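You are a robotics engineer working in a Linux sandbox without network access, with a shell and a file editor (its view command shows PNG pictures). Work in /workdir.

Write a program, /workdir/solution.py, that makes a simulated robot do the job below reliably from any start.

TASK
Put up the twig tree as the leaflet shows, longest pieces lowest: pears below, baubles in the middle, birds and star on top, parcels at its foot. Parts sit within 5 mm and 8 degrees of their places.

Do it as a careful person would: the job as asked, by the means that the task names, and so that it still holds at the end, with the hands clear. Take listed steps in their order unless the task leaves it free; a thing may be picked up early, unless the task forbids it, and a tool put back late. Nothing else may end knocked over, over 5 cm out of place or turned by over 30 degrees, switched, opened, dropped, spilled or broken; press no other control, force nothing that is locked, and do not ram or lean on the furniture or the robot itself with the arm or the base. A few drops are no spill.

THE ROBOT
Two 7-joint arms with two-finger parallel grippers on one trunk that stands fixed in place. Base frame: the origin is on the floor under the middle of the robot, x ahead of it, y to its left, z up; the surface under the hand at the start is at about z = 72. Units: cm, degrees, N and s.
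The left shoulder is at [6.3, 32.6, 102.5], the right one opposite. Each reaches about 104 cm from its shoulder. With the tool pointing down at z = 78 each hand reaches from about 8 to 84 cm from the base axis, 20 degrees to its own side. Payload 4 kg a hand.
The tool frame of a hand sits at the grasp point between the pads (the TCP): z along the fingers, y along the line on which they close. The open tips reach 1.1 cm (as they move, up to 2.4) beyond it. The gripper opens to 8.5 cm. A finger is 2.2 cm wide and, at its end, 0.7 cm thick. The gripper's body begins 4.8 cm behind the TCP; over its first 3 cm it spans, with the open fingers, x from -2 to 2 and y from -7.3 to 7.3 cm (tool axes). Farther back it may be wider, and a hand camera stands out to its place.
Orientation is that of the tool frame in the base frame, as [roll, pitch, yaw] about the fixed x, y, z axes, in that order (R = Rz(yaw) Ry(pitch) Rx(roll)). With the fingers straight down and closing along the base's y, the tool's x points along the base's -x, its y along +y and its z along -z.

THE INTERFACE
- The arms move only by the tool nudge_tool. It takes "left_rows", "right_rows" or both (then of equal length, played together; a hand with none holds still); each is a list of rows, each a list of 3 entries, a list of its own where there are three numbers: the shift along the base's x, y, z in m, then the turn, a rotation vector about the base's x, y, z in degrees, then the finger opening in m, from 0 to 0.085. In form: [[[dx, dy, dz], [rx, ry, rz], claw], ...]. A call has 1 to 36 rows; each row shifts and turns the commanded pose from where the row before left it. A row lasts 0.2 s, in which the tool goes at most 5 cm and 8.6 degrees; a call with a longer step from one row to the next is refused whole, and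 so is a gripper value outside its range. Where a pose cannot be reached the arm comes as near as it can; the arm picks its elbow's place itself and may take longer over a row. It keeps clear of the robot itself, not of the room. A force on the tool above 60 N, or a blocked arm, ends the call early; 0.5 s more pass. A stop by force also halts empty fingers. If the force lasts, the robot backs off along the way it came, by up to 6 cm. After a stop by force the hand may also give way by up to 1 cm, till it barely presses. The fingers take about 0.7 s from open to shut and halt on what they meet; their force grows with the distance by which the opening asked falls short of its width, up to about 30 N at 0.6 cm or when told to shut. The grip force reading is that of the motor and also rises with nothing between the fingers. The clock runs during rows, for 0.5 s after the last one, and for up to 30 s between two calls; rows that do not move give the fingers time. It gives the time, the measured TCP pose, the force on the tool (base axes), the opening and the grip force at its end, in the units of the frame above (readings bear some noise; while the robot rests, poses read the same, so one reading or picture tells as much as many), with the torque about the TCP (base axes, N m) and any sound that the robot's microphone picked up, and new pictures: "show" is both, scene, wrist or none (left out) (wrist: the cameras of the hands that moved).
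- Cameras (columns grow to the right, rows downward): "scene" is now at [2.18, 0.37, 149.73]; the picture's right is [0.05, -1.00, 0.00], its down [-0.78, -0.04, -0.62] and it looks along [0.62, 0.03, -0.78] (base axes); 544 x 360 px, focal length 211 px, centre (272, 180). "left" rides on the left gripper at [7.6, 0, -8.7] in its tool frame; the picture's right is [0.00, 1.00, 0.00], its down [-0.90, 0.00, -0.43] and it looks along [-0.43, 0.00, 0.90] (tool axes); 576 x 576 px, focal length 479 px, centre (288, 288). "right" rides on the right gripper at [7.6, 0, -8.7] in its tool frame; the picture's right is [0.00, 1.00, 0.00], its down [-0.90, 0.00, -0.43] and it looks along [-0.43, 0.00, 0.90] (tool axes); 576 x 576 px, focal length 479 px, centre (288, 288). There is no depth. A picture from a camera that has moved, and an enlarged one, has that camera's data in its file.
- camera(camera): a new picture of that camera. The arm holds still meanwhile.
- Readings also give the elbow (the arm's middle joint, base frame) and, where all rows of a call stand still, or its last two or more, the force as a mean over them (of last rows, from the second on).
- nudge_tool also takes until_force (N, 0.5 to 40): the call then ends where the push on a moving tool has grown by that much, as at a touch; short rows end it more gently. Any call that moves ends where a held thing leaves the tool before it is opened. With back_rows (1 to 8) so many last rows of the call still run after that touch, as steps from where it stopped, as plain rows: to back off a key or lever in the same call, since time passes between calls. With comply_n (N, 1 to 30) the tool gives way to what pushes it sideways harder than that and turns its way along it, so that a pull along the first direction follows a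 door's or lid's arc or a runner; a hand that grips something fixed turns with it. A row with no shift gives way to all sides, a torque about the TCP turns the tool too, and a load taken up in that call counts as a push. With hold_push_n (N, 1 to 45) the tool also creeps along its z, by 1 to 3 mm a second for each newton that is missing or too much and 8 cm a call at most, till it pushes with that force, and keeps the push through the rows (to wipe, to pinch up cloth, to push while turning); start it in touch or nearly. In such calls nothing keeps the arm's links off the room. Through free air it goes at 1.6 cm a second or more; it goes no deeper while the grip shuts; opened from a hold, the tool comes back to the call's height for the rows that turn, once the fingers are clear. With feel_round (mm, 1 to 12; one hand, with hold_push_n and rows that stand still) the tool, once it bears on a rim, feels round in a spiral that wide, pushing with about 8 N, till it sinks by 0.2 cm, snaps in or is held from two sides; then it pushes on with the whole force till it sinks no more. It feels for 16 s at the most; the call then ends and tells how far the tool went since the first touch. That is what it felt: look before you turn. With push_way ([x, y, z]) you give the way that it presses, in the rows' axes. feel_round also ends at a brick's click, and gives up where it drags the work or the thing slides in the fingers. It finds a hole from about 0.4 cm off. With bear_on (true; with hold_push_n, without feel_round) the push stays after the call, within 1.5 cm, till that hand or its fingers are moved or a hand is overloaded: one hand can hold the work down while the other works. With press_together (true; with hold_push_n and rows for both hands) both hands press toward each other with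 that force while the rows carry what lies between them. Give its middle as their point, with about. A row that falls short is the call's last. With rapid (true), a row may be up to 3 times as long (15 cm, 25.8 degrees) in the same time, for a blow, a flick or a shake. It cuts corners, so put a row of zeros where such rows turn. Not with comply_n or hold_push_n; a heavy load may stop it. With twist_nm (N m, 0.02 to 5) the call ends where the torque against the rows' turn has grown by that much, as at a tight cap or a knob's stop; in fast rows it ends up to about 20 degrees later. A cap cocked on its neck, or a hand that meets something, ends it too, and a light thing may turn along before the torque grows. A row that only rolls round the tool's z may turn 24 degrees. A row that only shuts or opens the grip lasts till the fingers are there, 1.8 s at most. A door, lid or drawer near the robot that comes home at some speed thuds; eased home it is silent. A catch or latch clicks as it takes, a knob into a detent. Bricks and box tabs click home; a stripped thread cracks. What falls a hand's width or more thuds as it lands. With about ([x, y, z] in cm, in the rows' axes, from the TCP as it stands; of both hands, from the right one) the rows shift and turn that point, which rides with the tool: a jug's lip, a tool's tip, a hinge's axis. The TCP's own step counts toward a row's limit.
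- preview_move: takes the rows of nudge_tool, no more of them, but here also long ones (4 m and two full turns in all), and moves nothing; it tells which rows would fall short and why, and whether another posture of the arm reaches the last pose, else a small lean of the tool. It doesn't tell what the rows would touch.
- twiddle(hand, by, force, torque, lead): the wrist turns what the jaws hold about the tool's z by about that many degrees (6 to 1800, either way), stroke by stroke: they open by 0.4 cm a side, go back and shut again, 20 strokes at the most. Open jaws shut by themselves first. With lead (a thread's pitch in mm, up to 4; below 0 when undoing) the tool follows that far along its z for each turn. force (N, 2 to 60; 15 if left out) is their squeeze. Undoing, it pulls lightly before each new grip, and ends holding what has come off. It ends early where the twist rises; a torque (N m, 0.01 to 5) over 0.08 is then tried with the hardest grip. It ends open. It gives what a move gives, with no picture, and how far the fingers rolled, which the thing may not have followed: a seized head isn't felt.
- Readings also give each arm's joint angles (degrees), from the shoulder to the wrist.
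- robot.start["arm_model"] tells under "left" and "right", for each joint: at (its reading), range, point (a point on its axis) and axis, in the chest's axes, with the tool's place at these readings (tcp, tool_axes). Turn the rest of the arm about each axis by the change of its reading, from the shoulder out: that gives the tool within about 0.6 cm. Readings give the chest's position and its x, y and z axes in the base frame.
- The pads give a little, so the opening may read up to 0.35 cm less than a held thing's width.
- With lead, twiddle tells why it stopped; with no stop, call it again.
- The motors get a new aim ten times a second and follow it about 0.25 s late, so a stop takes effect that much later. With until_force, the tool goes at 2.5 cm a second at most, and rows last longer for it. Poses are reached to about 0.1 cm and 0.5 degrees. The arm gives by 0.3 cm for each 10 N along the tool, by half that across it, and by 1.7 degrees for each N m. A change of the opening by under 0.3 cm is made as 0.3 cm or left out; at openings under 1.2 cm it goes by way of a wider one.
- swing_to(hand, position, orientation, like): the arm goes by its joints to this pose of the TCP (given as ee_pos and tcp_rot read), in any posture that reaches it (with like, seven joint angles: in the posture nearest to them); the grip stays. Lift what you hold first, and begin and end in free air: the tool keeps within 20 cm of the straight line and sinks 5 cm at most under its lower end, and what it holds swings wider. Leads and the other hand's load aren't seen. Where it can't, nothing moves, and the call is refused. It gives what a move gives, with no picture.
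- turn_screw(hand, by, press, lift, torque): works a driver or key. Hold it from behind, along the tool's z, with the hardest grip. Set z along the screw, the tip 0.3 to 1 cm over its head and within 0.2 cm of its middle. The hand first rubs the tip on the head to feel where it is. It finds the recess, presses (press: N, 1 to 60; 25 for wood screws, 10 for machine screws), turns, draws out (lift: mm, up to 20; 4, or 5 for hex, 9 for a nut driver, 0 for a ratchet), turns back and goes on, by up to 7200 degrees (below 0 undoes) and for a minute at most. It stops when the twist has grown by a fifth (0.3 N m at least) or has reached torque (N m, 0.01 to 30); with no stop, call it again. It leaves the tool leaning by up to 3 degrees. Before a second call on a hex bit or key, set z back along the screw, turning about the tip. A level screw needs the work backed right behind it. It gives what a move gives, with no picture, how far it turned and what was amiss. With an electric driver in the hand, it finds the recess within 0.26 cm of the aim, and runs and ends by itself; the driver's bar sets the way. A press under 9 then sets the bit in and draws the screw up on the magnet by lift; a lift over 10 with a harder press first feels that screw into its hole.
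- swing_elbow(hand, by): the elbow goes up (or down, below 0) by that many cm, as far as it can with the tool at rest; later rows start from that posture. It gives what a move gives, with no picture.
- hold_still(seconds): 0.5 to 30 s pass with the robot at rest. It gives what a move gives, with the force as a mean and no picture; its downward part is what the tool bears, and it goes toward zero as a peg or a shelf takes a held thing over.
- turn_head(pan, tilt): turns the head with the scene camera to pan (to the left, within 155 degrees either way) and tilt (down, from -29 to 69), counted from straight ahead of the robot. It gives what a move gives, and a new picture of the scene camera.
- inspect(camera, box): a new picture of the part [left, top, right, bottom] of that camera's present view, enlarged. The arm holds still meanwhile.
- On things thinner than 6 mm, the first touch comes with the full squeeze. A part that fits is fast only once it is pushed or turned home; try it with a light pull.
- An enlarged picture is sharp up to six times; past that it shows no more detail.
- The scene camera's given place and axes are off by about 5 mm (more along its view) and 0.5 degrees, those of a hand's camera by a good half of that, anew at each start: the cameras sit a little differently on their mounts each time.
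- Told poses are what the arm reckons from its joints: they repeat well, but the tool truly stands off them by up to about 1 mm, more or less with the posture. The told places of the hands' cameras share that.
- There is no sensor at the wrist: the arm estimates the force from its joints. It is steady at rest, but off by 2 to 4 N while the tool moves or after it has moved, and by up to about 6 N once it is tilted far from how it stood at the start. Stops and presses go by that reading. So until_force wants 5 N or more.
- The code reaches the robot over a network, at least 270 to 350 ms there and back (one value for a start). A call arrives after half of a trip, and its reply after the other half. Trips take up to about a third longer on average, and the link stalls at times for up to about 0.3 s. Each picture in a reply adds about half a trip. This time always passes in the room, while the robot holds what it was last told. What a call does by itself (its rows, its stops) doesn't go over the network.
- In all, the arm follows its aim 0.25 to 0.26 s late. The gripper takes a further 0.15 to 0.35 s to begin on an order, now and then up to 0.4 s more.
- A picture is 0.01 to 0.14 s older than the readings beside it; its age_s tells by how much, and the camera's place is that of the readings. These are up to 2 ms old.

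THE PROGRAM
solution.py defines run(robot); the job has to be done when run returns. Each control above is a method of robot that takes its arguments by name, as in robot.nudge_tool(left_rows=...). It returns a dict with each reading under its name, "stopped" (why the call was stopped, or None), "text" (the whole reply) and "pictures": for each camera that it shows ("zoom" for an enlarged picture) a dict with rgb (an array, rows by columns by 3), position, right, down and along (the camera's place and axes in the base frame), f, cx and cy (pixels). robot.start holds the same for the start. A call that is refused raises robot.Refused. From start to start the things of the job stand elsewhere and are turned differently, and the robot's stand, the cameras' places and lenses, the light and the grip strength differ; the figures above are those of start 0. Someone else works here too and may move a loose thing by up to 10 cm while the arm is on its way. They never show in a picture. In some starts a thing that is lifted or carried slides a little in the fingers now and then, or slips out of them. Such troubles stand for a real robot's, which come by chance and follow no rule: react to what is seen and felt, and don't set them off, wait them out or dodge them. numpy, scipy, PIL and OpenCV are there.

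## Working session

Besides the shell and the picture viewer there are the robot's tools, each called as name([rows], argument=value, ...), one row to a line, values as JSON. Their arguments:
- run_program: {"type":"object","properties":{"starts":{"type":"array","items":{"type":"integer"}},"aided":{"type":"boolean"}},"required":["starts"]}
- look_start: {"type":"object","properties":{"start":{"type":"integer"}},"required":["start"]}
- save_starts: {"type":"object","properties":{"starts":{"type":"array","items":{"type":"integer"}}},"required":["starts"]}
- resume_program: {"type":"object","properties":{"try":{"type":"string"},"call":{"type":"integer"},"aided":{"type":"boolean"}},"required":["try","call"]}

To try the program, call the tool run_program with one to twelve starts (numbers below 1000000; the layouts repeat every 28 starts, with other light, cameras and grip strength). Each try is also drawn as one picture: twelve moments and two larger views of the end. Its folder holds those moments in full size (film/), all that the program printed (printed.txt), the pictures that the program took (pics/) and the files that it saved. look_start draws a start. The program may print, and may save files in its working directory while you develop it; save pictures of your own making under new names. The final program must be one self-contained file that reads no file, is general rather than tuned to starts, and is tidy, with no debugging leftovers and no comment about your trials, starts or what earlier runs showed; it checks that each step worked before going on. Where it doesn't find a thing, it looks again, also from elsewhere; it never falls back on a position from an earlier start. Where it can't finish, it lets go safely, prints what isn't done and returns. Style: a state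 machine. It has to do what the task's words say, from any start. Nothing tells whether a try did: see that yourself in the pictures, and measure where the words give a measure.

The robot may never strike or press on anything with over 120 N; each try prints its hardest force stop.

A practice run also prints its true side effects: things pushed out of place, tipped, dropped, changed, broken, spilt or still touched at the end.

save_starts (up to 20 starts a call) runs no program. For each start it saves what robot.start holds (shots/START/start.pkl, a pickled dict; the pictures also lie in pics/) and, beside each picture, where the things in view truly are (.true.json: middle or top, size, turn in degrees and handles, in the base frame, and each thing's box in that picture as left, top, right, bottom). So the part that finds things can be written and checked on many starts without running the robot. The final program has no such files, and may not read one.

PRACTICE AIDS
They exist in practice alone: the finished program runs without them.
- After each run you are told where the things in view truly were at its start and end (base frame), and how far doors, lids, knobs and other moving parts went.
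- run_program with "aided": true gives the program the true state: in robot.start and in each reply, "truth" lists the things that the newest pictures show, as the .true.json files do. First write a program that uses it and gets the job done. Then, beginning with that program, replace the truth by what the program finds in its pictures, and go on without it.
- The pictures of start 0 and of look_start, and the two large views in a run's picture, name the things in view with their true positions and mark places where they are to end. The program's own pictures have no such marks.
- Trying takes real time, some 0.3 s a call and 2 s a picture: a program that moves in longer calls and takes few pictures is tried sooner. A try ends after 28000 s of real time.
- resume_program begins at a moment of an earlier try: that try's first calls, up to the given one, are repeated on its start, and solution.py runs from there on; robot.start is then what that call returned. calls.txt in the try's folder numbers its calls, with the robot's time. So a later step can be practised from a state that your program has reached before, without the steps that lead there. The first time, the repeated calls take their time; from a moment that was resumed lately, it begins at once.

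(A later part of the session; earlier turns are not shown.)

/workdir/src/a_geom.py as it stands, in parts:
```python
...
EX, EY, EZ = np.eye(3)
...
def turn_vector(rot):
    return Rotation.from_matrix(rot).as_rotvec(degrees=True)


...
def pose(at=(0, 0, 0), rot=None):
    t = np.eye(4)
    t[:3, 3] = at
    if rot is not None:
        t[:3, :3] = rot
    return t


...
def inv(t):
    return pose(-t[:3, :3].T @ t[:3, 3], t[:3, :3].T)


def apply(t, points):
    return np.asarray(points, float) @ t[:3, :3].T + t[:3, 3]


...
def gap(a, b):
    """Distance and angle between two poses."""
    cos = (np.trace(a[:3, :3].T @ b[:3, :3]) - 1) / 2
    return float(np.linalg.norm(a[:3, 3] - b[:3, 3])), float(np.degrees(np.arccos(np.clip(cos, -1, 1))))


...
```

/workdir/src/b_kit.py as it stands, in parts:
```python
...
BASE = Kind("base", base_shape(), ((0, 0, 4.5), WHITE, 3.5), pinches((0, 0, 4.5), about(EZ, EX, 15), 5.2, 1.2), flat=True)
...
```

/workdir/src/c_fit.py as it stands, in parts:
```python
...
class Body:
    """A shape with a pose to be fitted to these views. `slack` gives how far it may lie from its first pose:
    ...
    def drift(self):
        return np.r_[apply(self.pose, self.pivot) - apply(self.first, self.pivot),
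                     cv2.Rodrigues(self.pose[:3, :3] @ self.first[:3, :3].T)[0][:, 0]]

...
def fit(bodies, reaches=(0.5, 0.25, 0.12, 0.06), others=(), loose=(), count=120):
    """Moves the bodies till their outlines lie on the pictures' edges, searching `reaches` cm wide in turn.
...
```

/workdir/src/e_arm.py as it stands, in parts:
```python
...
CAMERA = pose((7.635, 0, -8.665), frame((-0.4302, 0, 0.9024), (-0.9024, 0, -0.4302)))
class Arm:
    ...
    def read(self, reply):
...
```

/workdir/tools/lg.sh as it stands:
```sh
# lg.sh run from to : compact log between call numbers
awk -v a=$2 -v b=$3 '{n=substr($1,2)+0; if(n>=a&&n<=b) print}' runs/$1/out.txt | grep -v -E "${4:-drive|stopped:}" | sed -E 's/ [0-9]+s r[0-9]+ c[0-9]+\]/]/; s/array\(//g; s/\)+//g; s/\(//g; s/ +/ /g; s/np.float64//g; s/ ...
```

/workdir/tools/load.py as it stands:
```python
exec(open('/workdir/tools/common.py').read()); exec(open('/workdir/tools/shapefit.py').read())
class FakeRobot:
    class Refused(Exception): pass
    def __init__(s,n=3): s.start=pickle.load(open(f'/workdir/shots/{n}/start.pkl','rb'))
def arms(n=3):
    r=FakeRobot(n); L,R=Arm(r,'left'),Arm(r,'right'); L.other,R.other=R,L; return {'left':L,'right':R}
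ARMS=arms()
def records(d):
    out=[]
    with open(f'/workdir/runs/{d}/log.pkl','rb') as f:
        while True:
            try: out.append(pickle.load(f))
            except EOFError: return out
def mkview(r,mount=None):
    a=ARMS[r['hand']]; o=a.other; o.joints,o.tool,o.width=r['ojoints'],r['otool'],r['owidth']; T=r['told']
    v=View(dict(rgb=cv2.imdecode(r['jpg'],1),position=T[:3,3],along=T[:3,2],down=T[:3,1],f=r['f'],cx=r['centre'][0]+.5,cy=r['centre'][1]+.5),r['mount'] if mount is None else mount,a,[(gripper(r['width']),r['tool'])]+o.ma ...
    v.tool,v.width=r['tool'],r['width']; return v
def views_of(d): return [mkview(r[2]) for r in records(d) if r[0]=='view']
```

View /workdir/runs/016_start24/film.png

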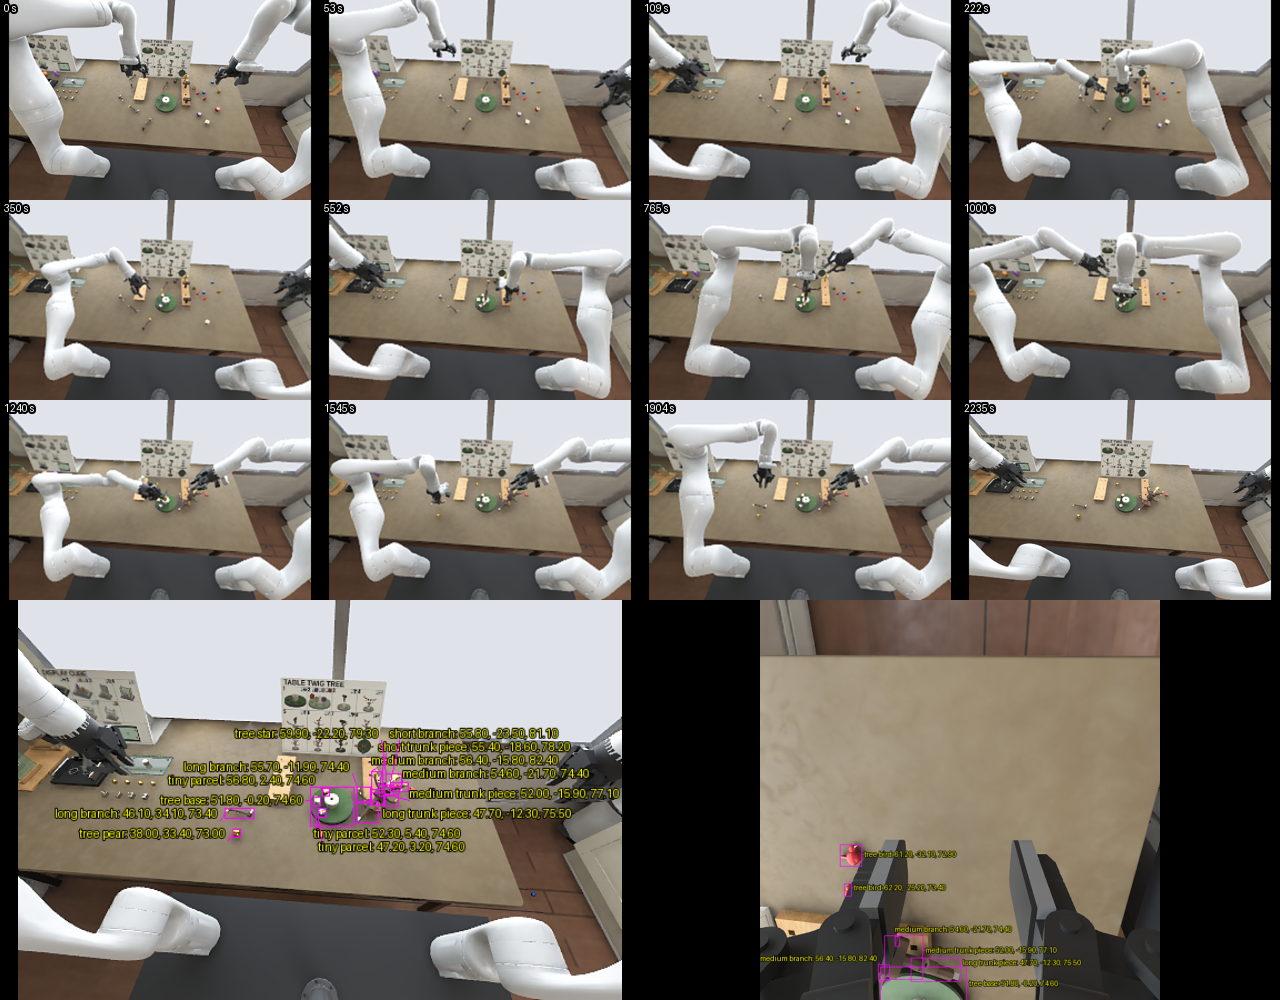

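```bash
cd /workdir; bash tools/lg.sh 016_start24 368 560 "drive|stopped:|== (CARRY|CHOOSE|VERIFY|PICK_UP|SEAT)|options" | cut -c1-175 | awk '!/loc/ || (substr($1,2)+0<412)' | head -130
```

```text
[368] loc 0.3s | short branch v149:0.60/76 [-.01 -.12 .02 -3.7 0.4 -1.3]
[371] loc 0.7s | short branch v150:0.86/121 v151:0.55/73 [-.03 .02 .09 -1.2 -0.2 0.2] cam[.12 .06 .02 -0.0 0.1 0.1]
[373] grip right short branch 1.3 1.29 [0.3 0.8 0. ]
[378] loc 0.3s | short branch v152:0.72/117 [-.12 .00 -.02 -0.1 0.3 0.1] | short trunk piece v152:0.76/180 [.38 -.03 -.00 -0.2 0.4 0.1]
[382] loc 1.5s | short branch v153:0.63/115 v154:0.68/111 [-.05 -.01 .02 -0.0 0.1 0.3] | short trunk piece v153:0.76/161 v154:0.82/179 [-.03 -.01 .00 -0.1 0.7 0.0] cam[.37 .04
[382] hover [-0.05 -0.05 -0.02 -0.18 0.3 0.1 ]
[383] push None [-0.03 0.05 -0.02 0.46 -0.14 0.13] [-0.1 -0.8 -0.3]
[385] loc 1.0s | short branch v155:0.52/90 v156:0.83/127 [.25 .02 -.10 0.1 -0.3 -0.0] | short trunk piece v155:0.63/112 v156:0.63/132 [-.02 -.03 -.14 0.0 0.3 0.5] cam[.25 -.04
[389] loc 1.3s | short branch v157:0.28/128 v158:0.77/158 [.42 -.04 .07 -0.4 1.4 0.4] | short trunk piece v157:0.75/149 v158:0.57/142 [-.03 .01 .06 -0.1 0.1 -0.1] cam[.04 .04 
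[389] SITS short branch [0.62 -0.02 0.03 0.09 0.9 -0.19]
[389] !! TROUBLE the short branch is not where it was
[389] == RECOVER short branch
[390] == INSPECT short branch
[398] loc 1.5s | base v162:0.22/342 v159:0.82/370 v160:0.85/362 v161:0.22/338 [.70 .07 -.21 0.3 -0.3 -0.3]
[398] loc 1.0s | red parcel v160:0.94/233 v159:0.89/255 v162:0.45/199 v161:0.48/216 [.03 -.04 .03 0.1 0.5 0.8]
[398] INSPECT red parcel True [0.03 -0.04 0.03 0.11 0.49 0.77]
[398] loc 0.8s | white parcel v159:0.90/259 v160:0.95/275 v162:0.16/34 [-.06 -.11 .26 1.9 -0.1 0.3]
[398] INSPECT white parcel True [-0.06 -0.11 0.26 1.94 -0.11 0.28]
[398] loc 1.1s | purple parcel v159:0.94/235 v160:0.84/255 v162:0.51/197 v161:0.47/218 [.02 .09 -.02 0.6 0.4 1.2]
[398] INSPECT purple parcel True [0.02 0.09 -0.02 0.56 0.44 1.23]
[398] loc 0.9s | long trunk piece v162:0.34/119 v159:0.84/101 v160:0.82/100 v161:0.30/85 [.03 -.03 .03 -0.3 -0.4 -0.0]
[398] INSPECT long trunk piece True [0.03 -0.03 0.03 -0.27 -0.36 -0.03]
[398] loc 0.9s | long branch v162:0.44/113 v159:0.80/120 v160:0.83/91 v161:0.53/53 [.13 .06 -.02 -0.1 0.6 -0.5]
[398] INSPECT long branch True [0.13 0.06 -0.02 -0.13 0.61 -0.54]
[398] loc 0.9s | long branch v161:0.48/120 v162:0.44/121 v160:0.85/115 v159:0.83/102 [.17 .04 .04 0.4 1.8 -0.6]
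[398] INSPECT long branch True [0.17 0.04 0.04 0.43 1.83 -0.6 ]
[398] loc 0.7s | medium trunk piece v162:0.09/71 v161:0.18/73 v159:0.63/82 v160:0.73/74 [.02 .05 -.03 0.3 0.1 0.3]
[398] INSPECT medium trunk piece False [0. 0. 0. 0. 0. 0.]
[398] loc 0.7s | medium branch v162:0.31/86 v161:0.77/101 v159:0.46/10 [.07 .52 .02 -0.0 1.7 -0.0]
[398] INSPECT medium branch True [0.07 0.52 0.02 -0.01 1.68 -0.02]
[398] loc 0.7s | medium branch v159:0.85/95 v160:0.82/87 v162:0.34/53 v161:0.25/11 [.12 -.06 .05 0.9 1.2 0.5]
[398] INSPECT medium branch True [0.12 -0.06 0.05 0.86 1.21 0.55]
[398] loc 0.9s | short trunk piece v161:0.61/146 v162:0.57/142 v159:0.46/73 v160:0.48/81 [.50 -.03 .03 -0.1 -0.3 0.6]
[398] INSPECT short trunk piece True [0.5 -0.03 0.03 -0.14 -0.25 0.64]
[398] loc 0.8s | short branch v161:0.31/106 v160:0.80/85 v159:0.89/74 v162:0.22/27 [-.26 -.03 -.00 -0.2 1.9 -1.6]
[398] INSPECT short branch True [-0.26 -0.03 -0. -0.23 1.89 -1.63]
[398] loc 1.9s | base v162:0.21/343 v159:0.83/381 v160:0.85/375 v161:0.20/343 [.01 -.02 .02 -0.0 -0.0 0.0]
[398] loc 0.6s | trunk holder v160:0.91/148 v159:0.92/125 v161:0.50/65 [.38 -.03 -.17 -0.0 0.0 0.7]
[398] loc 0.6s | medium branch v162:0.36/88 v161:0.74/107 v159:0.42/11 [-.00 .03 -.00 -0.0 0.0 -0.3]
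[398] loc 0.6s | short branch v161:0.24/120 v160:0.79/95 v159:0.86/84 [.03 -.01 -.09 0.0 -0.1 -1.4]
[398] == REARRANGE medium branch
[398] pick medium branch [51.84 -2.34 88.37] 0.5 right 0.7 2.0999999999999996 [0. 0.03 -1. ]
[400] loc 0.0s | medium branch v163:0.74/124 [-.21 -.18 .03 0.0 -0.0 0.5]
[401] == RECOVER 
[402] == REARRANGE medium branch
[402] pick medium branch [51.68 -2.11 88.4 ] 0.6 left 0.7 2.0999999999999996 [-0.02 -0.23 -0.97]
[405] loc 0.0s | medium branch v164:0.85/129 [.12 -.11 .04 -0.1 0.0 0.2]
[407] grip left medium branch 0.7 0.0 [-1. -1.9 7.6]
[408] !! TROUBLE the fingers missed the medium branch
[408] == RECOVER 
[409] pick short branch [49.47 0. 92.05] 2.1 left 1.3 2.7 [0.01 -0. -1. ]
[411] loc 0.0s | short branch v165:0.81/145 [-.12 -.05 .03 -0.0 0.0 1.2]
[413] grip left short branch 1.3 1.29 [-1.4 0.5 1.1]
[420] hover [-0.01 0.03 -0.04 -0.13 -0.12 0.38]
[421] push None [0.02 -0.03 0.02 -0.07 -0.02 -0.05] [-1. 1.4 3. ]
[427] SITS short branch [0.1 -0.01 0.03 -0.21 1.34 0.04]
[427] pick star [74.18 -15.54 74.2 ] 0.3 right 1.2 2.5999999999999996 [0. 0.26 -0.97]
[431] grip right star 1.2 1.1 [-0.6 0.3 0.3]
[442] hover [-0.1 0.04 0.19 0.01 1.04 1.1 ]
[443] push None [-0.02 -0. -0.01 -0.15 -0.31 -0.27] [-0.6 0.2 0.9]
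[449] SITS star [0. -0.01 -0.01 -0.13 0.16 -1.18]
[449] pick pear [67.3 -22.98 72. ] 0.2 right 2.76 4.16 [0. -0. -1.]
[453] grip right pear 2.76 2.74 [-0.1 -1.1 -0.4]
[461] hover [0.09 -0.02 0.17 -0.37 -0.01 -0.38]
[462] push None [-0.01 -0. -0.08 0.21 0.12 0.15] [-0.3 -1.4 0.2]
[468] hover [-0.16 -0.28 -0.01 0.09 0.18 1.15]
[471] hover [-0.03 -0. 0.02 -0.37 -0.02 0.2 ]
[472] push None [0.06 0. -0.13 0.19 0.09 0.24] [0. -1.3 -0.1]
[478] SITS pear [0.04 0.11 -0.05 -0.07 1.14 0. ]
[478] pick pear [65.02 -42.64 72.1 ] 0.6 right 2.76 4.16 [0.11 -0.05 -0.99]
[482] grip right pear 2.76 2.58 [-0.8 0. -0.2]
[490] hover [0.02 0.08 -0.07 5.11 -4.67 0.39]
[493] hover [0.02 0.03 -0.01 -0.11 -0.55 -0.08]
[494] push None [0.09 -0.01 -0.09 -0.28 -0.08 -0.04] [0.3 -1.2 1.3]
[500] SITS pear [0.03 -0. -0.02 0.1 1.62 -0. ]
[500] pick bauble [75.1 -39.33 72. ] 0.1 right 2.6 4.0 [-0. -0. -1.]
[504] grip right bauble 2.6 2.47 [0.7 -0.2 -0.5]
[511] hover [0.02 -0.06 0.17 0.49 0.96 0.1 ]
[512] push None [0. 0.01 -0.06 0.09 0.14 -0.43] [-0.2 -1.5 0.8]
[518] SITS bauble [0.03 -0.04 -0.03 -2.41 -0.93 -0.02]
[518] pick bauble [63.2 -30.41 72. ] 0.2 right 2.6 4.0 [-0.06 -0.25 -0.97]
[522] grip right bauble 2.6 2.55 [0.2 -1. 3.2]
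[531] hover [0.02 0.03 0.01 1.01 -0.94 0.1 ]
[532] push None [-0.01 -0.06 -0.04 0.04 0.22 0.1 ] [-0.3 0.1 0.1]
[538] SITS bauble [0.23 0.19 -0.45 -0.8 2.22 0.02]
[538] !! TROUBLE the bauble is not where it was
[538] == RECOVER bauble
[539] == INSPECT bauble
[547] INSPECT red parcel True [0.05 0. -0. 0.32 -0.17 -0.3 ]
[547] INSPECT white parcel True [-0.08 0.04 0.02 1.59 -0.12 0.09]
[547] INSPECT purple parcel True [0.05 0.08 -0.03 0.11 -0.05 -0.39]
[547] INSPECT long trunk piece True [-0.37 0.06 -0.01 -0.17 0.11 -0.39]
[547] INSPECT long branch True [0.45 0.11 -0.01 -0.48 0.75 -1.49]
[547] INSPECT long branch True [0.12 -0.03 -0.01 0.15 0.96 0.18]
[547] INSPECT medium trunk piece False [0. 0. 0. 0. 0. 0.]
[547] INSPECT medium branch True [0.08 0.05 -0.04 0.72 1.33 0.06]
[547] INSPECT medium branch True [-0. -0.01 -0.02 0.01 1.3 2.23]
[547] INSPECT short trunk piece True [0.03 -0.12 0. 0.11 -0.35 -0.56]
[547] INSPECT short branch True [-0.05 -0.18 -0.02 -0.66 0.84 1.87]
[547] INSPECT short branch True [0.4 -0.09 0.07 -0.02 1.31 0.7 ]
[547] INSPECT star True [0.01 0.22 -0.03 0.01 -0.22 -0.75]
[547] INSPECT pear True [-0.12 -0.3 -0.23 -1.5 0.63 0.01]
[547] INSPECT pear True [0.12 0.22 -0.08 0.51 0.06 -0. ]
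[547] INSPECT bauble True [-0.1 0.02 -0.01 0.11 -0.33 0. ]
[547] == REARRANGE long branch
[547] pick long branch [49.42 -0.27 83.39] 3.2 left 0.7 2.0999999999999996 [-0.18 -0.95 -0.26]
[554] grip left long branch 0.7 0.72 [-1.8 -1.9 1.9]
[555] == PUT_DOWN 
```

```bash
cd /workdir; bash tools/lg.sh 016_start24 0 135 "drive|stopped:|== (CARRY|CHOOSE|VERIFY|PICK_UP|SEAT)|options" | cut -c1-185 | head -60; cat > exp/t7.py <<'E'
exec(open('/workdir/tools/load.py').read())
def show(T): return np.r_[T[:3,3],turn_vector(T[:3,:3])]
for d in sys.argv[1:]:
    R=[r[2] for r in records(d) if r[0]=='view']
    for h in ('left','right'):
        ms=[r['mount'] for r in R if r['hand']==h]; print(d,h,show(ms[1]),show(ms[-1]),[round(r['f'],1) for r in R if r['hand']==h][:1])
E
python3 exp/t7.py 016_start24 015_start24 013_start24 016_start19 016_start16 016_start6
```

```text
[0] == SURVEY 
[4] fingers 0.948811948299408 2
[7] fingers 0.9474276304244995 1
[65] loc 0.1s | base v17:0.88/459 v5:0.91/464 v16:0.85/416 v4:0.89/420 [.01 -.00 -.12 0.0 0.0 -0.0]
[65] loc 0.0s | branch rack v10:0.96/217 v9:0.95/215 v5:0.95/197 v6:0.87/196 [-.00 .00 .06 0.0 0.0 -0.0]
[65] loc 0.0s | trunk holder v22:0.75/217 v21:0.83/219 v17:0.76/182 v18:0.81/166 [.02 -.00 -.19 -0.0 0.0 -0.0]
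[65] found ['leaflet', 0.4, [79.2, 2.04, 72.05]] of 1
[65] found ['bauble', 0.98, [75.1, -39.33, 71.95], 'bauble', 0.96, [63.2, -30.41, 71.92], 'bird', 0.88, [62.15, -25.38, 71.95], 'red parcel', 0.88, [48.27, -38.29, 71.88], 'bird', 0.87,
[65] == MAKE_ROOM 
[65] site [51.69 -0.18 71.89] [51.69 -0.18 71.89]
[65] pick purple parcel [43.24 -24.49 72. ] 0.0 right 2.4 3.8 [0. -0. -1.]
[67] loc 0.0s | purple parcel v26:0.89/321 [-.15 -.13 -.02 -0.0 -0.1 0.1]
[69] grip right purple parcel 2.4 0.0 [0. -0.2 0.7]
[70] !! TROUBLE the fingers missed the purple parcel
[70] == RECOVER purple parcel
[71] pick purple parcel [43.17 -24.67 71.99] 0.0 right 2.4 3.8 [0. 0. -1.]
[74] loc 0.4s | purple parcel v27:0.01/308 [.00 .07 .00 0.0 0.0 0.1]
[74] !! TROUBLE the purple parcel is not where it was
[74] == RECOVER purple parcel
[75] == LOOK_AGAIN purple parcel
[84] loc 1.1s | red parcel v28:0.76/309 v29:0.54/322 [-.04 .27 -.33 0.1 0.0 1.5]
[84] loc 0.0s | bird v31:0.96/58 [-.24 .33 .00 0.0 -0.0 0.2]
[84] loc 1.1s | medium trunk piece v31:0.88/195 v30:0.72/155 v29:0.18/121 v28:0.13/125 [.22 -.23 .05 -0.0 -0.0 0.0]
[84] loc 1.9s | purple parcel v31:0.04/300 v30:0.15/344 v28:0.03/303 v29:0.09/338 [-4.43 -1.05 .02 0.0 -0.0 3.8]
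[84] loc 1.1s | white parcel v28:0.41/319 v29:0.91/314 v31:0.48/144 [.01 .33 -.02 -0.1 -0.1 0.2]
[84] found ['purple parcel', 0.6, [34.92, -23.43, 71.97]] of 1
[84] pick red parcel [48.47 -38.47 71.67] 0.1 right 2.4 3.8 [0. -0. -1.]
[87] loc 0.0s | red parcel v32:0.80/323 [-.33 -.08 .07 0.0 0.3 -1.4]
[89] grip right red parcel 2.4 2.39 [1. -1.5 0.5]
[92] loc 0.5s | red parcel v33:0.78/301 [.09 .01 -.01 -0.1 -1.8 0.2] | base v33:0.84/310 [-.46 .00 .03 -0.0 0.1 0.2]
[96] loc 2.7s | red parcel v34:0.80/303 v35:0.39/162 [.02 .00 -.03 -0.0 1.6 -0.0] | base v34:0.18/201 v35:0.83/299 [.58 .02 -.03 0.1 -0.1 -0.4] cam[-.01 .00 -.09 0.0 0.0 0.1]
[96] hover [-0.53 -0.03 -0.01 0.03 1.48 -0.23]
[99] loc 2.4s | red parcel v36:0.79/313 v37:0.43/173 [.11 -.00 -.10 -0.1 -0.6 -0.2] | base v36:0.18/230 v37:0.84/332 [-.03 .01 .05 0.2 -0.1 0.1] cam[-.03 .01 -.11 -0.0 0.1 -0.1]
[99] hover [0.12 0.04 -0.13 0.22 -0.4 -0.16]
[100] push None [-0.05 -0.07 0.3 -0.17 -0.03 -0.06] [-1.5 -1.7 6.1]
[104] loc 2.5s | red parcel v38:0.80/296 v39:0.40/166 [-.08 .00 .07 -0.0 0.5 0.0] | base v38:0.19/227 v39:0.84/346 [.03 .02 -.02 0.1 -0.1 -0.0] cam[-.05 -.01 -.09 -0.0 0.1 0.0]
[104] hover [-0.12 0.05 0.16 0.17 0.62 0.61]
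[105] push None [-0.02 -0.04 0.39 0.07 -0.21 -0.11] [-2.1 -2.6 7.1]
[109] loc 2.6s | red parcel v40:0.80/317 v41:0.40/173 [.08 -.00 -.07 -0.1 -0.6 -0.2] | base v40:0.19/227 v41:0.84/332 [-.03 .03 .05 0.2 -0.1 -0.1] cam[-.02 .03 -.06 -0.0 0.0 -0.0]
[109] hover [0.08 -0.06 -0.09 -0.07 -0.77 -0.32]
[110] push None [-0.02 0.04 0.32 -0.16 0.19 0.27] [-1.6 -1.2 7.4]
[114] loc 2.7s | red parcel v42:0.81/305 v43:0.55/164 [-.10 -.00 .09 -0.1 0.6 -0.2] | base v42:0.14/227 v43:0.85/355 [-.07 -.05 -.22 0.0 -0.1 0.1] cam[.07 -.12 -.00 0.0 0.3 0.0]
[114] hover [-0.03 -0.01 0.27 -0.27 0.76 0.02]
[117] loc 2.5s | red parcel v44:0.80/317 v45:0.46/167 [.06 .00 -.05 0.0 -0.3 -0.0] | base v44:0.16/223 v45:0.83/342 [.17 -.02 -.04 -0.0 -0.1 -0.2] cam[.04 -.17 -.06 0.2 0.1 0.1]
[117] hover [-0.15 0.03 0.01 0.22 -0.31 -0.03]
[118] push stopped in row 8 right hand: FORCE [0.04 -0.01 0.62 0.31 -0.28 0.04] [-0.5 -1.7 1. ]
[119] feel [-0.3 0.12 0.04 -0.09 -0.78 0.15] [-0.1 0.4 0.9] clock: 265.4
left_ee_pos: [55.43, 15.7, 81.66]
left_tcp_rot: [-142.4, 37.2, 140.5]
left_wrist_force: [-2.0, -1.5, -1.3]
left_mean force: [-1.78, -1.61, -1.36]
left_torque: [0.04, -0.29, 0.15]
left_width: 8.51
left_grasp_force: 0.1
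left_joint angles: [-41.9, 77.0, -67.9, 93.1, 21.7, 41.8, -139.0]
lef
[121] loc 1.8s | red parcel v46:0.86/288 v47:0.45/114 [-.01 .01 .01 0.1 0.0 0.1] | base v46:0.16/190 v47:0.76/298 [-.33 .88 .00 0.1 -0.0 0.7] cam[-.13 .07 .45 0.2 0.1 0.2]
[125] loc 2.1s | red parcel v48:0.80/317 v49:0.43/171 [.04 .00 -.05 0.0 -0.1 -0.1] | base v48:0.16/226 v49:0.84/343 [.26 -.64 .17 0.1 -0.2 -0.8] cam[-.02 -.04 .12 0.1 -0.0 -0.0]
[125] hover [-0.18 0.54 -0.23 -0.11 -0.15 0.71]
[128] loc 2.7s | red parcel v50:0.80/317 v51:0.43/172 [.00 -.00 -.01 -0.1 -0.0 -0.2] | base v50:0.19/232 v51:0.84/342 [.01 -.20 .13 0.1 -0.1 0.1] cam[-.05 -.01 -.09 -0.0 0.1 -0.0]
016_start24 left [-0.246 -0.144 -0.078 -0.078 -0.006 -0.035] [-0.211 -0.171 -0.087 -0.215 -0.194 -0.136] [478.6]
016_start24 right [ 0.068 -0.102  0.546  0.078 -0.102 -0.141] [ 0.094 -0.419  0.493  0.061 -0.2   -0.151] [478.6]
015_start24 left [-0.246 -0.118 -0.083  0.04  -0.006 -0.034] [-0.22  -0.15  -0.085 -0.126 -0.162 -0.168] [478.6]
015_start24 right [ 0.068 -0.102  0.546  0.078 -0.103 -0.142] [ 0.081 -0.396  0.505  0.133 -0.124 -0.126] [478.6]
013_start24 left [-0.262 -0.04  -0.125  0.011 -0.052 -0.101] [-0.239  0.07  -0.048 -0.126 -0.124 -0.125] [478.6]
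013_start24 right [ 0.144 -0.156  0.531  0.094 -0.113 -0.183] [ 0.152 -0.208  0.539  0.104 -0.169 -0.207] [478.6]
016_start19 left [-0.368 -0.404 -0.236  0.137  0.037  0.144] [-0.345 -0.43  -0.385  0.127 -0.132  0.08 ] [478.6]
016_start19 right [-0.07   0.117 -0.208 -0.035 -0.087 -0.064] [-0.042  0.109 -0.267 -0.116 -0.226 -0.13 ] [478.6]
016_start16 left [ 0.171  0.17   0.304 -0.032  0.026  0.111] [ 0.093  0.315  0.234 -0.197  0.22   0.365] [478.6]
016_start16 right [ 0.11  -0.086  0.317  0.04   0.034  0.005] [ 0.001 -0.176  0.487  0.033  0.659  0.203] [478.6]
016_start6 left [-0.329  0.034  0.167  0.139 -0.242  0.04 ] [-0.313  0.01   0.115  0.126 -0.342  0.003] [478.6]
016_start6 right [-0.098 -0.124  0.176  0.087  0.057  0.23 ] [-0.095  0.001  0.176  0.586  0.089  0.37 ] [478.6]
```

```bash
cd /workdir; cat > exp/t8.py <<'E'
exec(open('/workdir/tools/load.py').read())
def show(T): return np.r_[T[:3,3],turn_vector(T[:3,:3])]
np.set_printoptions(precision=2,suppress=True,linewidth=170)
def solve(d,last=10**9):
    R=records(d); Vr=[r[2] for r in R if r[0]=='view']; L=[r[2] for r in R if r[0]=='locate']
    bs=[(l['call'],l['out'][k][0]) for l in L for k,b in enumerate(l['bodies']) if b[0]=='base' and l['call']<last]
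    B=bs[-1][1]; first=min(c for c,p in bs if np.linalg.norm(p[:3,3]-B[:3,3])<1.5 and gap(p,B)[1]<3); first=0 if first==bs[0][0] else first
    out={}
    for h in ('left','right'):
        rs=[r for r in Vr if r['hand']==h]; fing=rs[1]['mount']; ref=rs[-1]['mount']
        rs=[r for r in rs[1:] if first<=r['call']<last]; vs=[]
        for r in rs:
            T=r['told']@ref; p=apply(inv(T),B[:3,3]+4*EZ); px=np.array(r['centre'])+r['f']*p[:2]/p[2]
            if 8<p[2]<45 and (px>20).all() and (px<556).all(): vs.append(r)
        if len(vs)>30: vs=vs[::len(vs)//30+1]
        vs=[mkview(r,fing) for r in vs]
        body=Body(BASE.shape,B,vs,(1,1,1,0.3,0.3,3)); c=fit([body],(0.8,0.6,0.4,0.3,0.2,0.12,0.08,0.06),loose=[(vs,(1,1,1,1,1,1))],count=300)[0]
        M=fing@c; tip=apply(inv(CAMERA),(0,0,1.5))
        print(d,h,len(vs),'fing',show(fing),'ref',show(ref),'\n      bundle',show(M),'base',body.pose[:3,3],round(body.score,2),'tip err fing',apply(inv(M)@fing,tip)-tip,'ref',apply(inv(M)@ref,tip)-tip)
        res=[]
        for v in vs:
            b=Body(BASE.shape,body.pose,[v],(0.2,0.2,0.2,0.01,0.01,0.01)); fit([b],(0.3,0.15,0.08,0.05),count=300)
            if b.score>0.5 and b.seen>100: res.append(v.pose[:3,:3].T@b.drift()[:3])
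        print('      res sd',np.std(res,0),'max',np.abs(res).max(0),len(res))
for a in sys.argv[1:]:
    d,_,n=a.partition(':'); solve(d,int(n or 10**9))
E
(python3 exp/t8.py 016_start24:540 016_start6 015_start10 > /tmp/c.txt 2>&1 & python3 exp/t8.py 016_start19:700 016_start16 013_start21 > /tmp/d.txt 2>&1; wait); cat /tmp/c.txt /tmp/d.txt
```

```text
016_start24 left 20 fing [-0.25 -0.14 -0.08 -0.08 -0.01 -0.03] ref [-0.21 -0.17 -0.09 -0.22 -0.19 -0.14] 
      bundle [-0.27 -0.09 -0.15 -0.04  0.07 -0.04] base [51.64 -0.1  71.92] 0.67 tip err fing [ 0.01 -0.05  0.07] ref [ 0.   -0.05  0.05]
      res sd [0.03 0.02 0.03] max [0.07 0.07 0.1 ] 20
016_start24 right 22 fing [ 0.07 -0.1   0.55  0.08 -0.1  -0.14] ref [ 0.09 -0.42  0.49  0.06 -0.2  -0.15] 
      bundle [ 0.11 -0.14  0.48  0.07 -0.24 -0.15] base [51.91 -0.21 72.05] 0.65 tip err fing [-0.02  0.03  0.07] ref [-0.01 -0.28  0.02]
      res sd [0.01 0.01 0.02] max [0.02 0.03 0.03] 20
016_start6 left 18 fing [-0.33  0.03  0.17  0.14 -0.24  0.04] ref [-0.31  0.01  0.11  0.13 -0.34  0.  ] 
      bundle [-0.3   0.06  0.11  0.11 -0.38  0.1 ] base [57.67  1.86 71.9 ] 0.68 tip err fing [ 0.   -0.03  0.06] ref [-0.   -0.06  0.01]
      res sd [0.02 0.01 0.05] max [0.03 0.03 0.1 ] 18
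016_start6 right 23 fing [-0.1  -0.12  0.18  0.09  0.06  0.23] ref [-0.1   0.    0.18  0.59  0.09  0.37] 
      bundle [-0.1   0.    0.05  0.6   0.08  0.28] base [57.53  1.87 71.98] 0.68 tip err fing [ 0.   -0.01  0.11] ref [0.01 0.   0.13]
      res sd [0.01 0.01 0.02] max [0.02 0.03 0.07] 22
015_start10 left 21 fing [-0.15  0.09  0.12 -0.02  0.07 -0.01] ref [-0.13  0.07  0.09 -0.09 -0.11 -0.21] 
      bundle [-0.16  0.08 -0.02  0.    0.08 -0.13] base [47.69 11.12 71.86] 0.65 tip err fing [0.01 0.02 0.14] ref [-0.    0.01  0.11]
      res sd [0.01 0.01 0.02] max [0.03 0.04 0.06] 19
015_start10 right 28 fing [-0.21  0.17 -0.07 -0.06 -0.01  0.05] ref [-0.2   0.08  0.13 -0.56  0.08  0.04] 
      bundle [-0.22  0.15 -0.16 -0.39  0.09  0.04] base [47.59 11.01 72.07] 0.61 tip err fing [-0.01 -0.05  0.1 ] ref [ 0.01 -0.04  0.29]
      res sd [0.01 0.02 0.04] max [0.04 0.04 0.12] 27
016_start19 left 28 fing [-0.37 -0.4  -0.24  0.14  0.04  0.14] ref [-0.35 -0.43 -0.38  0.13 -0.13  0.08] 
      bundle [-0.36 -0.31 -0.41  0.23 -0.05  0.01] base [55.54  3.15 71.96] 0.61 tip err fing [ 0.   -0.07  0.17] ref [-0.01 -0.1   0.02]
      res sd [0.02 0.02 0.03] max [0.04 0.05 0.07] 24
016_start19 right 23 fing [-0.07  0.12 -0.21 -0.03 -0.09 -0.06] ref [-0.04  0.11 -0.27 -0.12 -0.23 -0.13] 
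      bundle [-0.06  0.14 -0.35  0.01 -0.14 -0.13] base [55.4   3.13 72.01] 0.64 tip err fing [-0.   -0.01  0.14] ref [-0.   -0.    0.07]
      res sd [0.01 0.02 0.03] max [0.04 0.03 0.09] 23
016_start16 left 21 fing [ 0.17  0.17  0.3  -0.03  0.03  0.11] ref [ 0.09  0.31  0.23 -0.2   0.22  0.36] 
      bundle [ 0.25  0.18  0.12 -0.23 -0.14 -0.1 ] base [51.36  8.37 71.95] 0.61 tip err fing [-0.05 -0.05  0.19] ref [-0.1   0.13  0.11]
      res sd [0.04 0.05 0.03] max [0.13 0.11 0.09] 21
016_start16 right 23 fing [ 0.11 -0.09  0.32  0.04  0.03  0.  ] ref [ 0.   -0.18  0.49  0.03  0.66  0.2 ] 
      bundle [ 0.1  -0.11  0.21 -0.04  0.1  -0.04] base [51.48  8.2  71.99] 0.67 tip err fing [-0.01  0.    0.11] ref [ 0.01 -0.08  0.28]
      res sd [0.01 0.01 0.02] max [0.04 0.02 0.03] 22
Traceback (most recent call last):
  File "/workdir/exp/t8.py", line 26, in <module>
    d,_,n=a.partition(':'); solve(d,int(n or 10**9))
                            ~~~~~^^^^^^^^^^^^^^^^^^^
  File "/workdir/exp/t8.py", line 7, in solve
    B=bs[-1][1]; first=min(c for c,p in bs if np.linalg.norm(p[:3,3]-B[:3,3])<1.5 and gap(p,B)[1]<3); first=0 if first==bs[0][0] else first
      ~~^^^^
IndexError: list index out of range
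```

```bash
cd /workdir; bash tools/lg.sh 016_start19 590 700 "drive|stopped:|== (CARRY|CHOOSE|VERIFY|PICK_UP|SEAT)|options" | cut -c1-200 | head -48; echo; bash tools/lg.sh 016_start16 165 204 "drive|stopped:|== (CARRY|CHOOSE|VERIFY|PICK_UP|SEAT)|options" | cut -c1-200 | grep "^\[" | head -24
```

```text
[595] loc 2.1s | base v229:0.36/333 v230:0.78/356 v227:0.76/357 v228:0.79/236 [.08 .11 -.22 0.2 0.1 -0.4]
[595] loc 0.1s | red parcel v227:0.84/220 v230:0.85/221 v228:0.78/104 v229:0.66/100 [.05 .03 .13 2.6 0.8 0.4]
[595] INSPECT red parcel True [0.05 0.03 0.13 2.56 0.78 0.44]
[595] loc 1.2s | white parcel v230:0.84/236 v227:0.89/248 v229:0.78/190 v228:0.54/213 [.03 .04 .22 1.8 -1.1 -0.6]
[595] INSPECT white parcel True [0.03 0.04 0.22 1.82 -1.08 -0.56]
[595] loc 0.9s | purple parcel v230:0.90/228 v229:0.79/255 v227:0.79/219 v228:0.23/57 [.01 -.02 .29 1.5 -0.2 0.6]
[595] INSPECT purple parcel True [0.01 -0.02 0.29 1.46 -0.17 0.55]
[595] loc 0.5s | long trunk piece v229:0.56/83 v230:0.81/60 v227:0.66/61 v228:0.57/71 [.05 -.06 .12 0.1 -0.8 -2.5]
[595] INSPECT long trunk piece True [0.05 -0.06 0.12 0.12 -0.84 -2.49]
[595] loc 0.5s | long branch v227:0.77/77 v228:0.14/55 v230:0.61/93 v229:0.68/64 [.14 .02 .01 -0.2 1.1 2.5]
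[595] INSPECT long branch True [0.14 0.02 0.01 -0.18 1.12 2.53]
[595] loc 0.5s | long branch v228:0.82/64 v230:0.59/61 v229:0.30/38 v227:0.57/76 [.11 .00 -.09 0.4 1.0 2.7]
[595] INSPECT long branch True [0.11 0. -0.09 0.4 0.99 2.71]
[595] loc 0.6s | medium trunk piece v229:0.64/81 v230:0.59/44 v228:0.49/55 v227:0.94/42 [-.05 .00 .00 0.1 -0.1 3.1]
[595] INSPECT medium trunk piece True [-0.05 0. 0. 0.08 -0.08 3.08]
[595] loc 0.5s | medium branch v229:0.74/77 v228:0.44/68 v230:0.51/33 v227:0.63/14 [.08 .02 -.02 1.0 1.3 -0.3]
[595] INSPECT medium branch True [0.08 0.02 -0.02 1. 1.32 -0.27]
[595] loc 0.5s | medium branch v230:0.80/39 v227:0.75/31 v228:0.72/60 v229:0.46/35 [-.02 -.02 -.06 0.7 1.5 -0.2]
[595] INSPECT medium branch True [-0.02 -0.02 -0.06 0.71 1.48 -0.17]
[595] loc 0.6s | short trunk piece v228:0.10/87 v227:0.79/107 v229:0.67/83 v230:0.80/105 [.01 -.03 .01 -0.5 -0.2 -0.7]
[595] INSPECT short trunk piece True [0.01 -0.03 0.01 -0.55 -0.17 -0.69]
[595] loc 0.6s | short branch v228:0.17/43 v227:0.72/87 v229:0.76/79 v230:0.73/74 [.11 .08 -.02 -0.2 0.9 -1.5]
[595] INSPECT short branch True [0.11 0.08 -0.02 -0.23 0.94 -1.48]
[595] loc 0.6s | short branch v229:0.53/79 v228:0.35/76 v227:0.75/82 v230:0.75/84 [.17 .18 -.12 2.0 -0.3 -0.7]
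[595] INSPECT short branch True [0.17 0.18 -0.12 2.02 -0.32 -0.66]
[595] loc 0.4s | star v228:0.88/61 v227:0.74/40 v230:0.70/41 v229:0.52/36 [-.08 -.13 -.10 0.2 0.5 -0.6]
[595] INSPECT star True [-0.08 -0.13 -0.1 0.24 0.5 -0.63]
[595] loc 0.1s | pear v227:0.63/85 v228:0.63/65 [-.08 .17 -.15 -0.3 1.9 0.1]
[595] INSPECT pear True [-0.08 0.17 -0.15 -0.28 1.9 0. ]
[595] loc 0.0s | pear v228:0.63/89 v230:0.65/85 v229:0.64/61 [-.08 -.05 .04 -2.4 0.5 0.1]
[595] INSPECT pear True [-0.08 -0.05 0.04 -2.41 0.48 0.01]
[595] loc 0.3s | bauble v229:0.53/91 v228:0.39/84 v230:0.84/15 [.07 -.08 .01 0.2 -0.2 -0.2]
[595] INSPECT bauble False [0. 0. 0. 0. -0. -0.]
[595] loc 0.4s | bauble v230:0.83/97 v227:0.72/95 v228:0.46/74 [-.08 .00 -.07 -0.3 -0.2 -0.0]
[595] INSPECT bauble True [-0.08 0. -0.07 -0.28 -0.23 -0. ]
[595] loc 0.5s | bird v228:0.86/90 v227:0.61/96 v230:0.44/73 v229:0.51/87 [-.01 -.15 -.06 0.1 1.9 3.0]
[595] INSPECT bird True [-0.01 -0.15 -0.06 0.1 1.92 2.97]
[595] loc 0.4s | bird v230:0.71/100 v227:0.64/86 v228:0.93/89 v229:0.36/51 [-.01 .14 -.06 -0.6 1.0 -0.1]
[595] INSPECT bird True [-0.01 0.14 -0.06 -0.57 1.01 -0.12]
[595] loc 1.5s | base v229:0.35/330 v230:0.77/364 v227:0.76/365 v228:0.78/246 [-.00 .01 -.01 0.0 0.0 -0.0]
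[595] loc 0.4s | bauble v229:0.43/91 v228:0.48/84 v230:0.90/15 [.08 -.08 .01 -0.0 -0.0 -0.2]
[595] found ['bauble', 0.56, [64.41, 2.76, 92.11]] of 1
[595] pick bauble [64.41 2.76 92.11] 0.5 left 2.6 4.0 [0.29 0.04 -0.96]
[599] loc 0.0s | bauble v231:0.88/100 [.14 -.07 -.11 -0.4 -10.4 -6.1]
[599] pick bauble [64.43 2.62 91.97] 0.5 left 2.6 4.0 [0.26 -0.12 -0.96]
[601] loc 0.0s | bauble v232:0.87/101 [.09 .01 -.13 0.6 -4.0 -1.2]
[603] grip left bauble 2.6 2.56 [-0.4 -1.6 -0.3]
[606] loc 0.0s | bauble v233:0.83/97 [-.01 .01 -.24 -2.3 -0.5 -0.0] | medium branch v233:0.74/38 [.21 -.01 -.00 -0.0 -0.1 -0.4]

[166] grip right red parcel 2.4 2.41 [1.4 0.7 3.5]
[170] loc 0.1s | red parcel v57:0.78/300 [-.17 -.03 -.41 -0.4 -2.4 -0.0] | base v57:0.94/368 [-.31 -.18 -.26 -0.5 -0.0 -0.3]
[174] loc 2.1s | red parcel v58:0.77/300 v59:0.63/200 [.02 -.04 .01 -0.5 -0.3 -0.1] | base v58:0.94/371 v59:0.86/179 [-.02 .02 -.00 -0.3 -0.1 0.0] cam[.06 -.19 .26 0.4 -0.1 0.2]
[174] hover [-0.09 -0.07 0.1 -0.12 -0.2 -0.02]
[175] push None [0.03 0.05 -0.11 -0.1 -0.21 0.09] [0. 0.3 1.5]
[177] loc 1.2s | red parcel v60:0.76/279 v61:0.64/146 [-.34 -.02 -.25 -0.2 5.6 -0.0] | base v60:0.94/392 v61:0.86/187 [.01 .01 -.01 -0.3 -0.1 0.0] cam[.02 -.20 .25 0.4 -0.1 0.2]
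[181] loc 1.9s | red parcel v62:0.76/300 v63:0.82/122 [.29 -.04 .27 -0.5 -5.0 -0.2] | base v62:0.94/344 v63:0.87/188 [.02 -.02 -.00 -0.3 -0.1 -0.2] cam[.09 -.19 .26 0.4 -0.3 0.2]
[181] hover [0.31 0. 0.21 0. -5.01 -0.31]
[184] loc 1.6s | red parcel v64:0.72/275 v65:0.82/206 [.06 -.04 .14 -0.5 0.5 0.1] | base v64:0.94/370 v65:0.86/191 [-.01 .01 -.01 -0.3 -0.2 0.1] cam[.05 -.17 .25 0.5 -0.2 0.3]
[184] hover [0.08 -0.04 0.24 -0.38 0.48 0.11]
[187] loc 0.9s | red parcel v66:0.74/305 v67:0.63/211 [-.27 -.03 -.38 -0.5 1.9 -0.1] | base v66:0.92/380 v67:0.87/192 [-.03 -.02 .01 -0.3 -0.1 0.0] cam[.06 -.19 .27 0.4 -0.2 0.2]
[187] hover [-0.3 0.08 -0.38 0.2 2.36 -0.11]
[190] loc 2.0s | red parcel v68:0.76/300 v69:0.73/200 [.24 -.04 .26 -0.5 -3.2 -0.2] | base v68:0.90/367 v69:0.86/185 [.05 .01 -.03 -0.3 -0.1 -0.1] cam[.04 -.22 .26 0.4 -0.2 0.2]
[190] hover [0.21 -0.05 0.21 -0.15 -3.3 -0.1 ]
[193] loc 1.9s | red parcel v70:0.60/301 v71:0.82/207 [.03 -.03 .12 -0.4 1.2 -0.1] | base v70:0.95/376 v71:0.86/189 [-.02 -.02 -.01 -0.3 -0.2 -0.0] cam[.03 -.19 .28 0.4 -0.1 0.3]
[193] hover [0.07 -0.01 0.15 0.23 1.09 0.42]
[194] push None [-0.02 -0.01 0.03 -0.25 0. -0.1 ] [1.1 0. 3.5]
[196] loc 2.1s | red parcel v72:0.77/273 v73:0.62/138 [-.25 -.02 -.42 -0.3 0.6 -0.0] | base v72:0.92/391 v73:0.86/189 [-.01 .00 .02 -0.3 -0.0 0.3] cam[.02 -.22 .18 0.3 -0.1 0.3]
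[200] loc 2.0s | red parcel v74:0.69/287 v75:0.83/166 [.25 -.04 .43 -0.5 -0.6 -0.1] | base v74:0.93/367 v75:0.87/210 [.02 -.02 -.01 -0.3 -0.1 -0.2] cam[.04 -.17 .22 0.4 -0.1 0.3]
[200] hover [0.2 -0.08 0.44 -0.09 -0.77 -0.13]
[203] loc 0.7s | red parcel v76:0.74/305 v77:0.64/201 [-.26 -.02 -.37 -0.3 1.9 -0.1] | base v76:0.90/378 v77:0.86/187 [-.03 .00 -.04 -0.3 -0.1 -0.0] cam[.03 -.23 .28 0.4 -0.1 0.2]
[203] hover [-0.28 0.01 -0.38 -0.02 1.94 0.32]
[204] !! TROUBLE the red parcel does not go in
[204] == RECOVER red parcel
```

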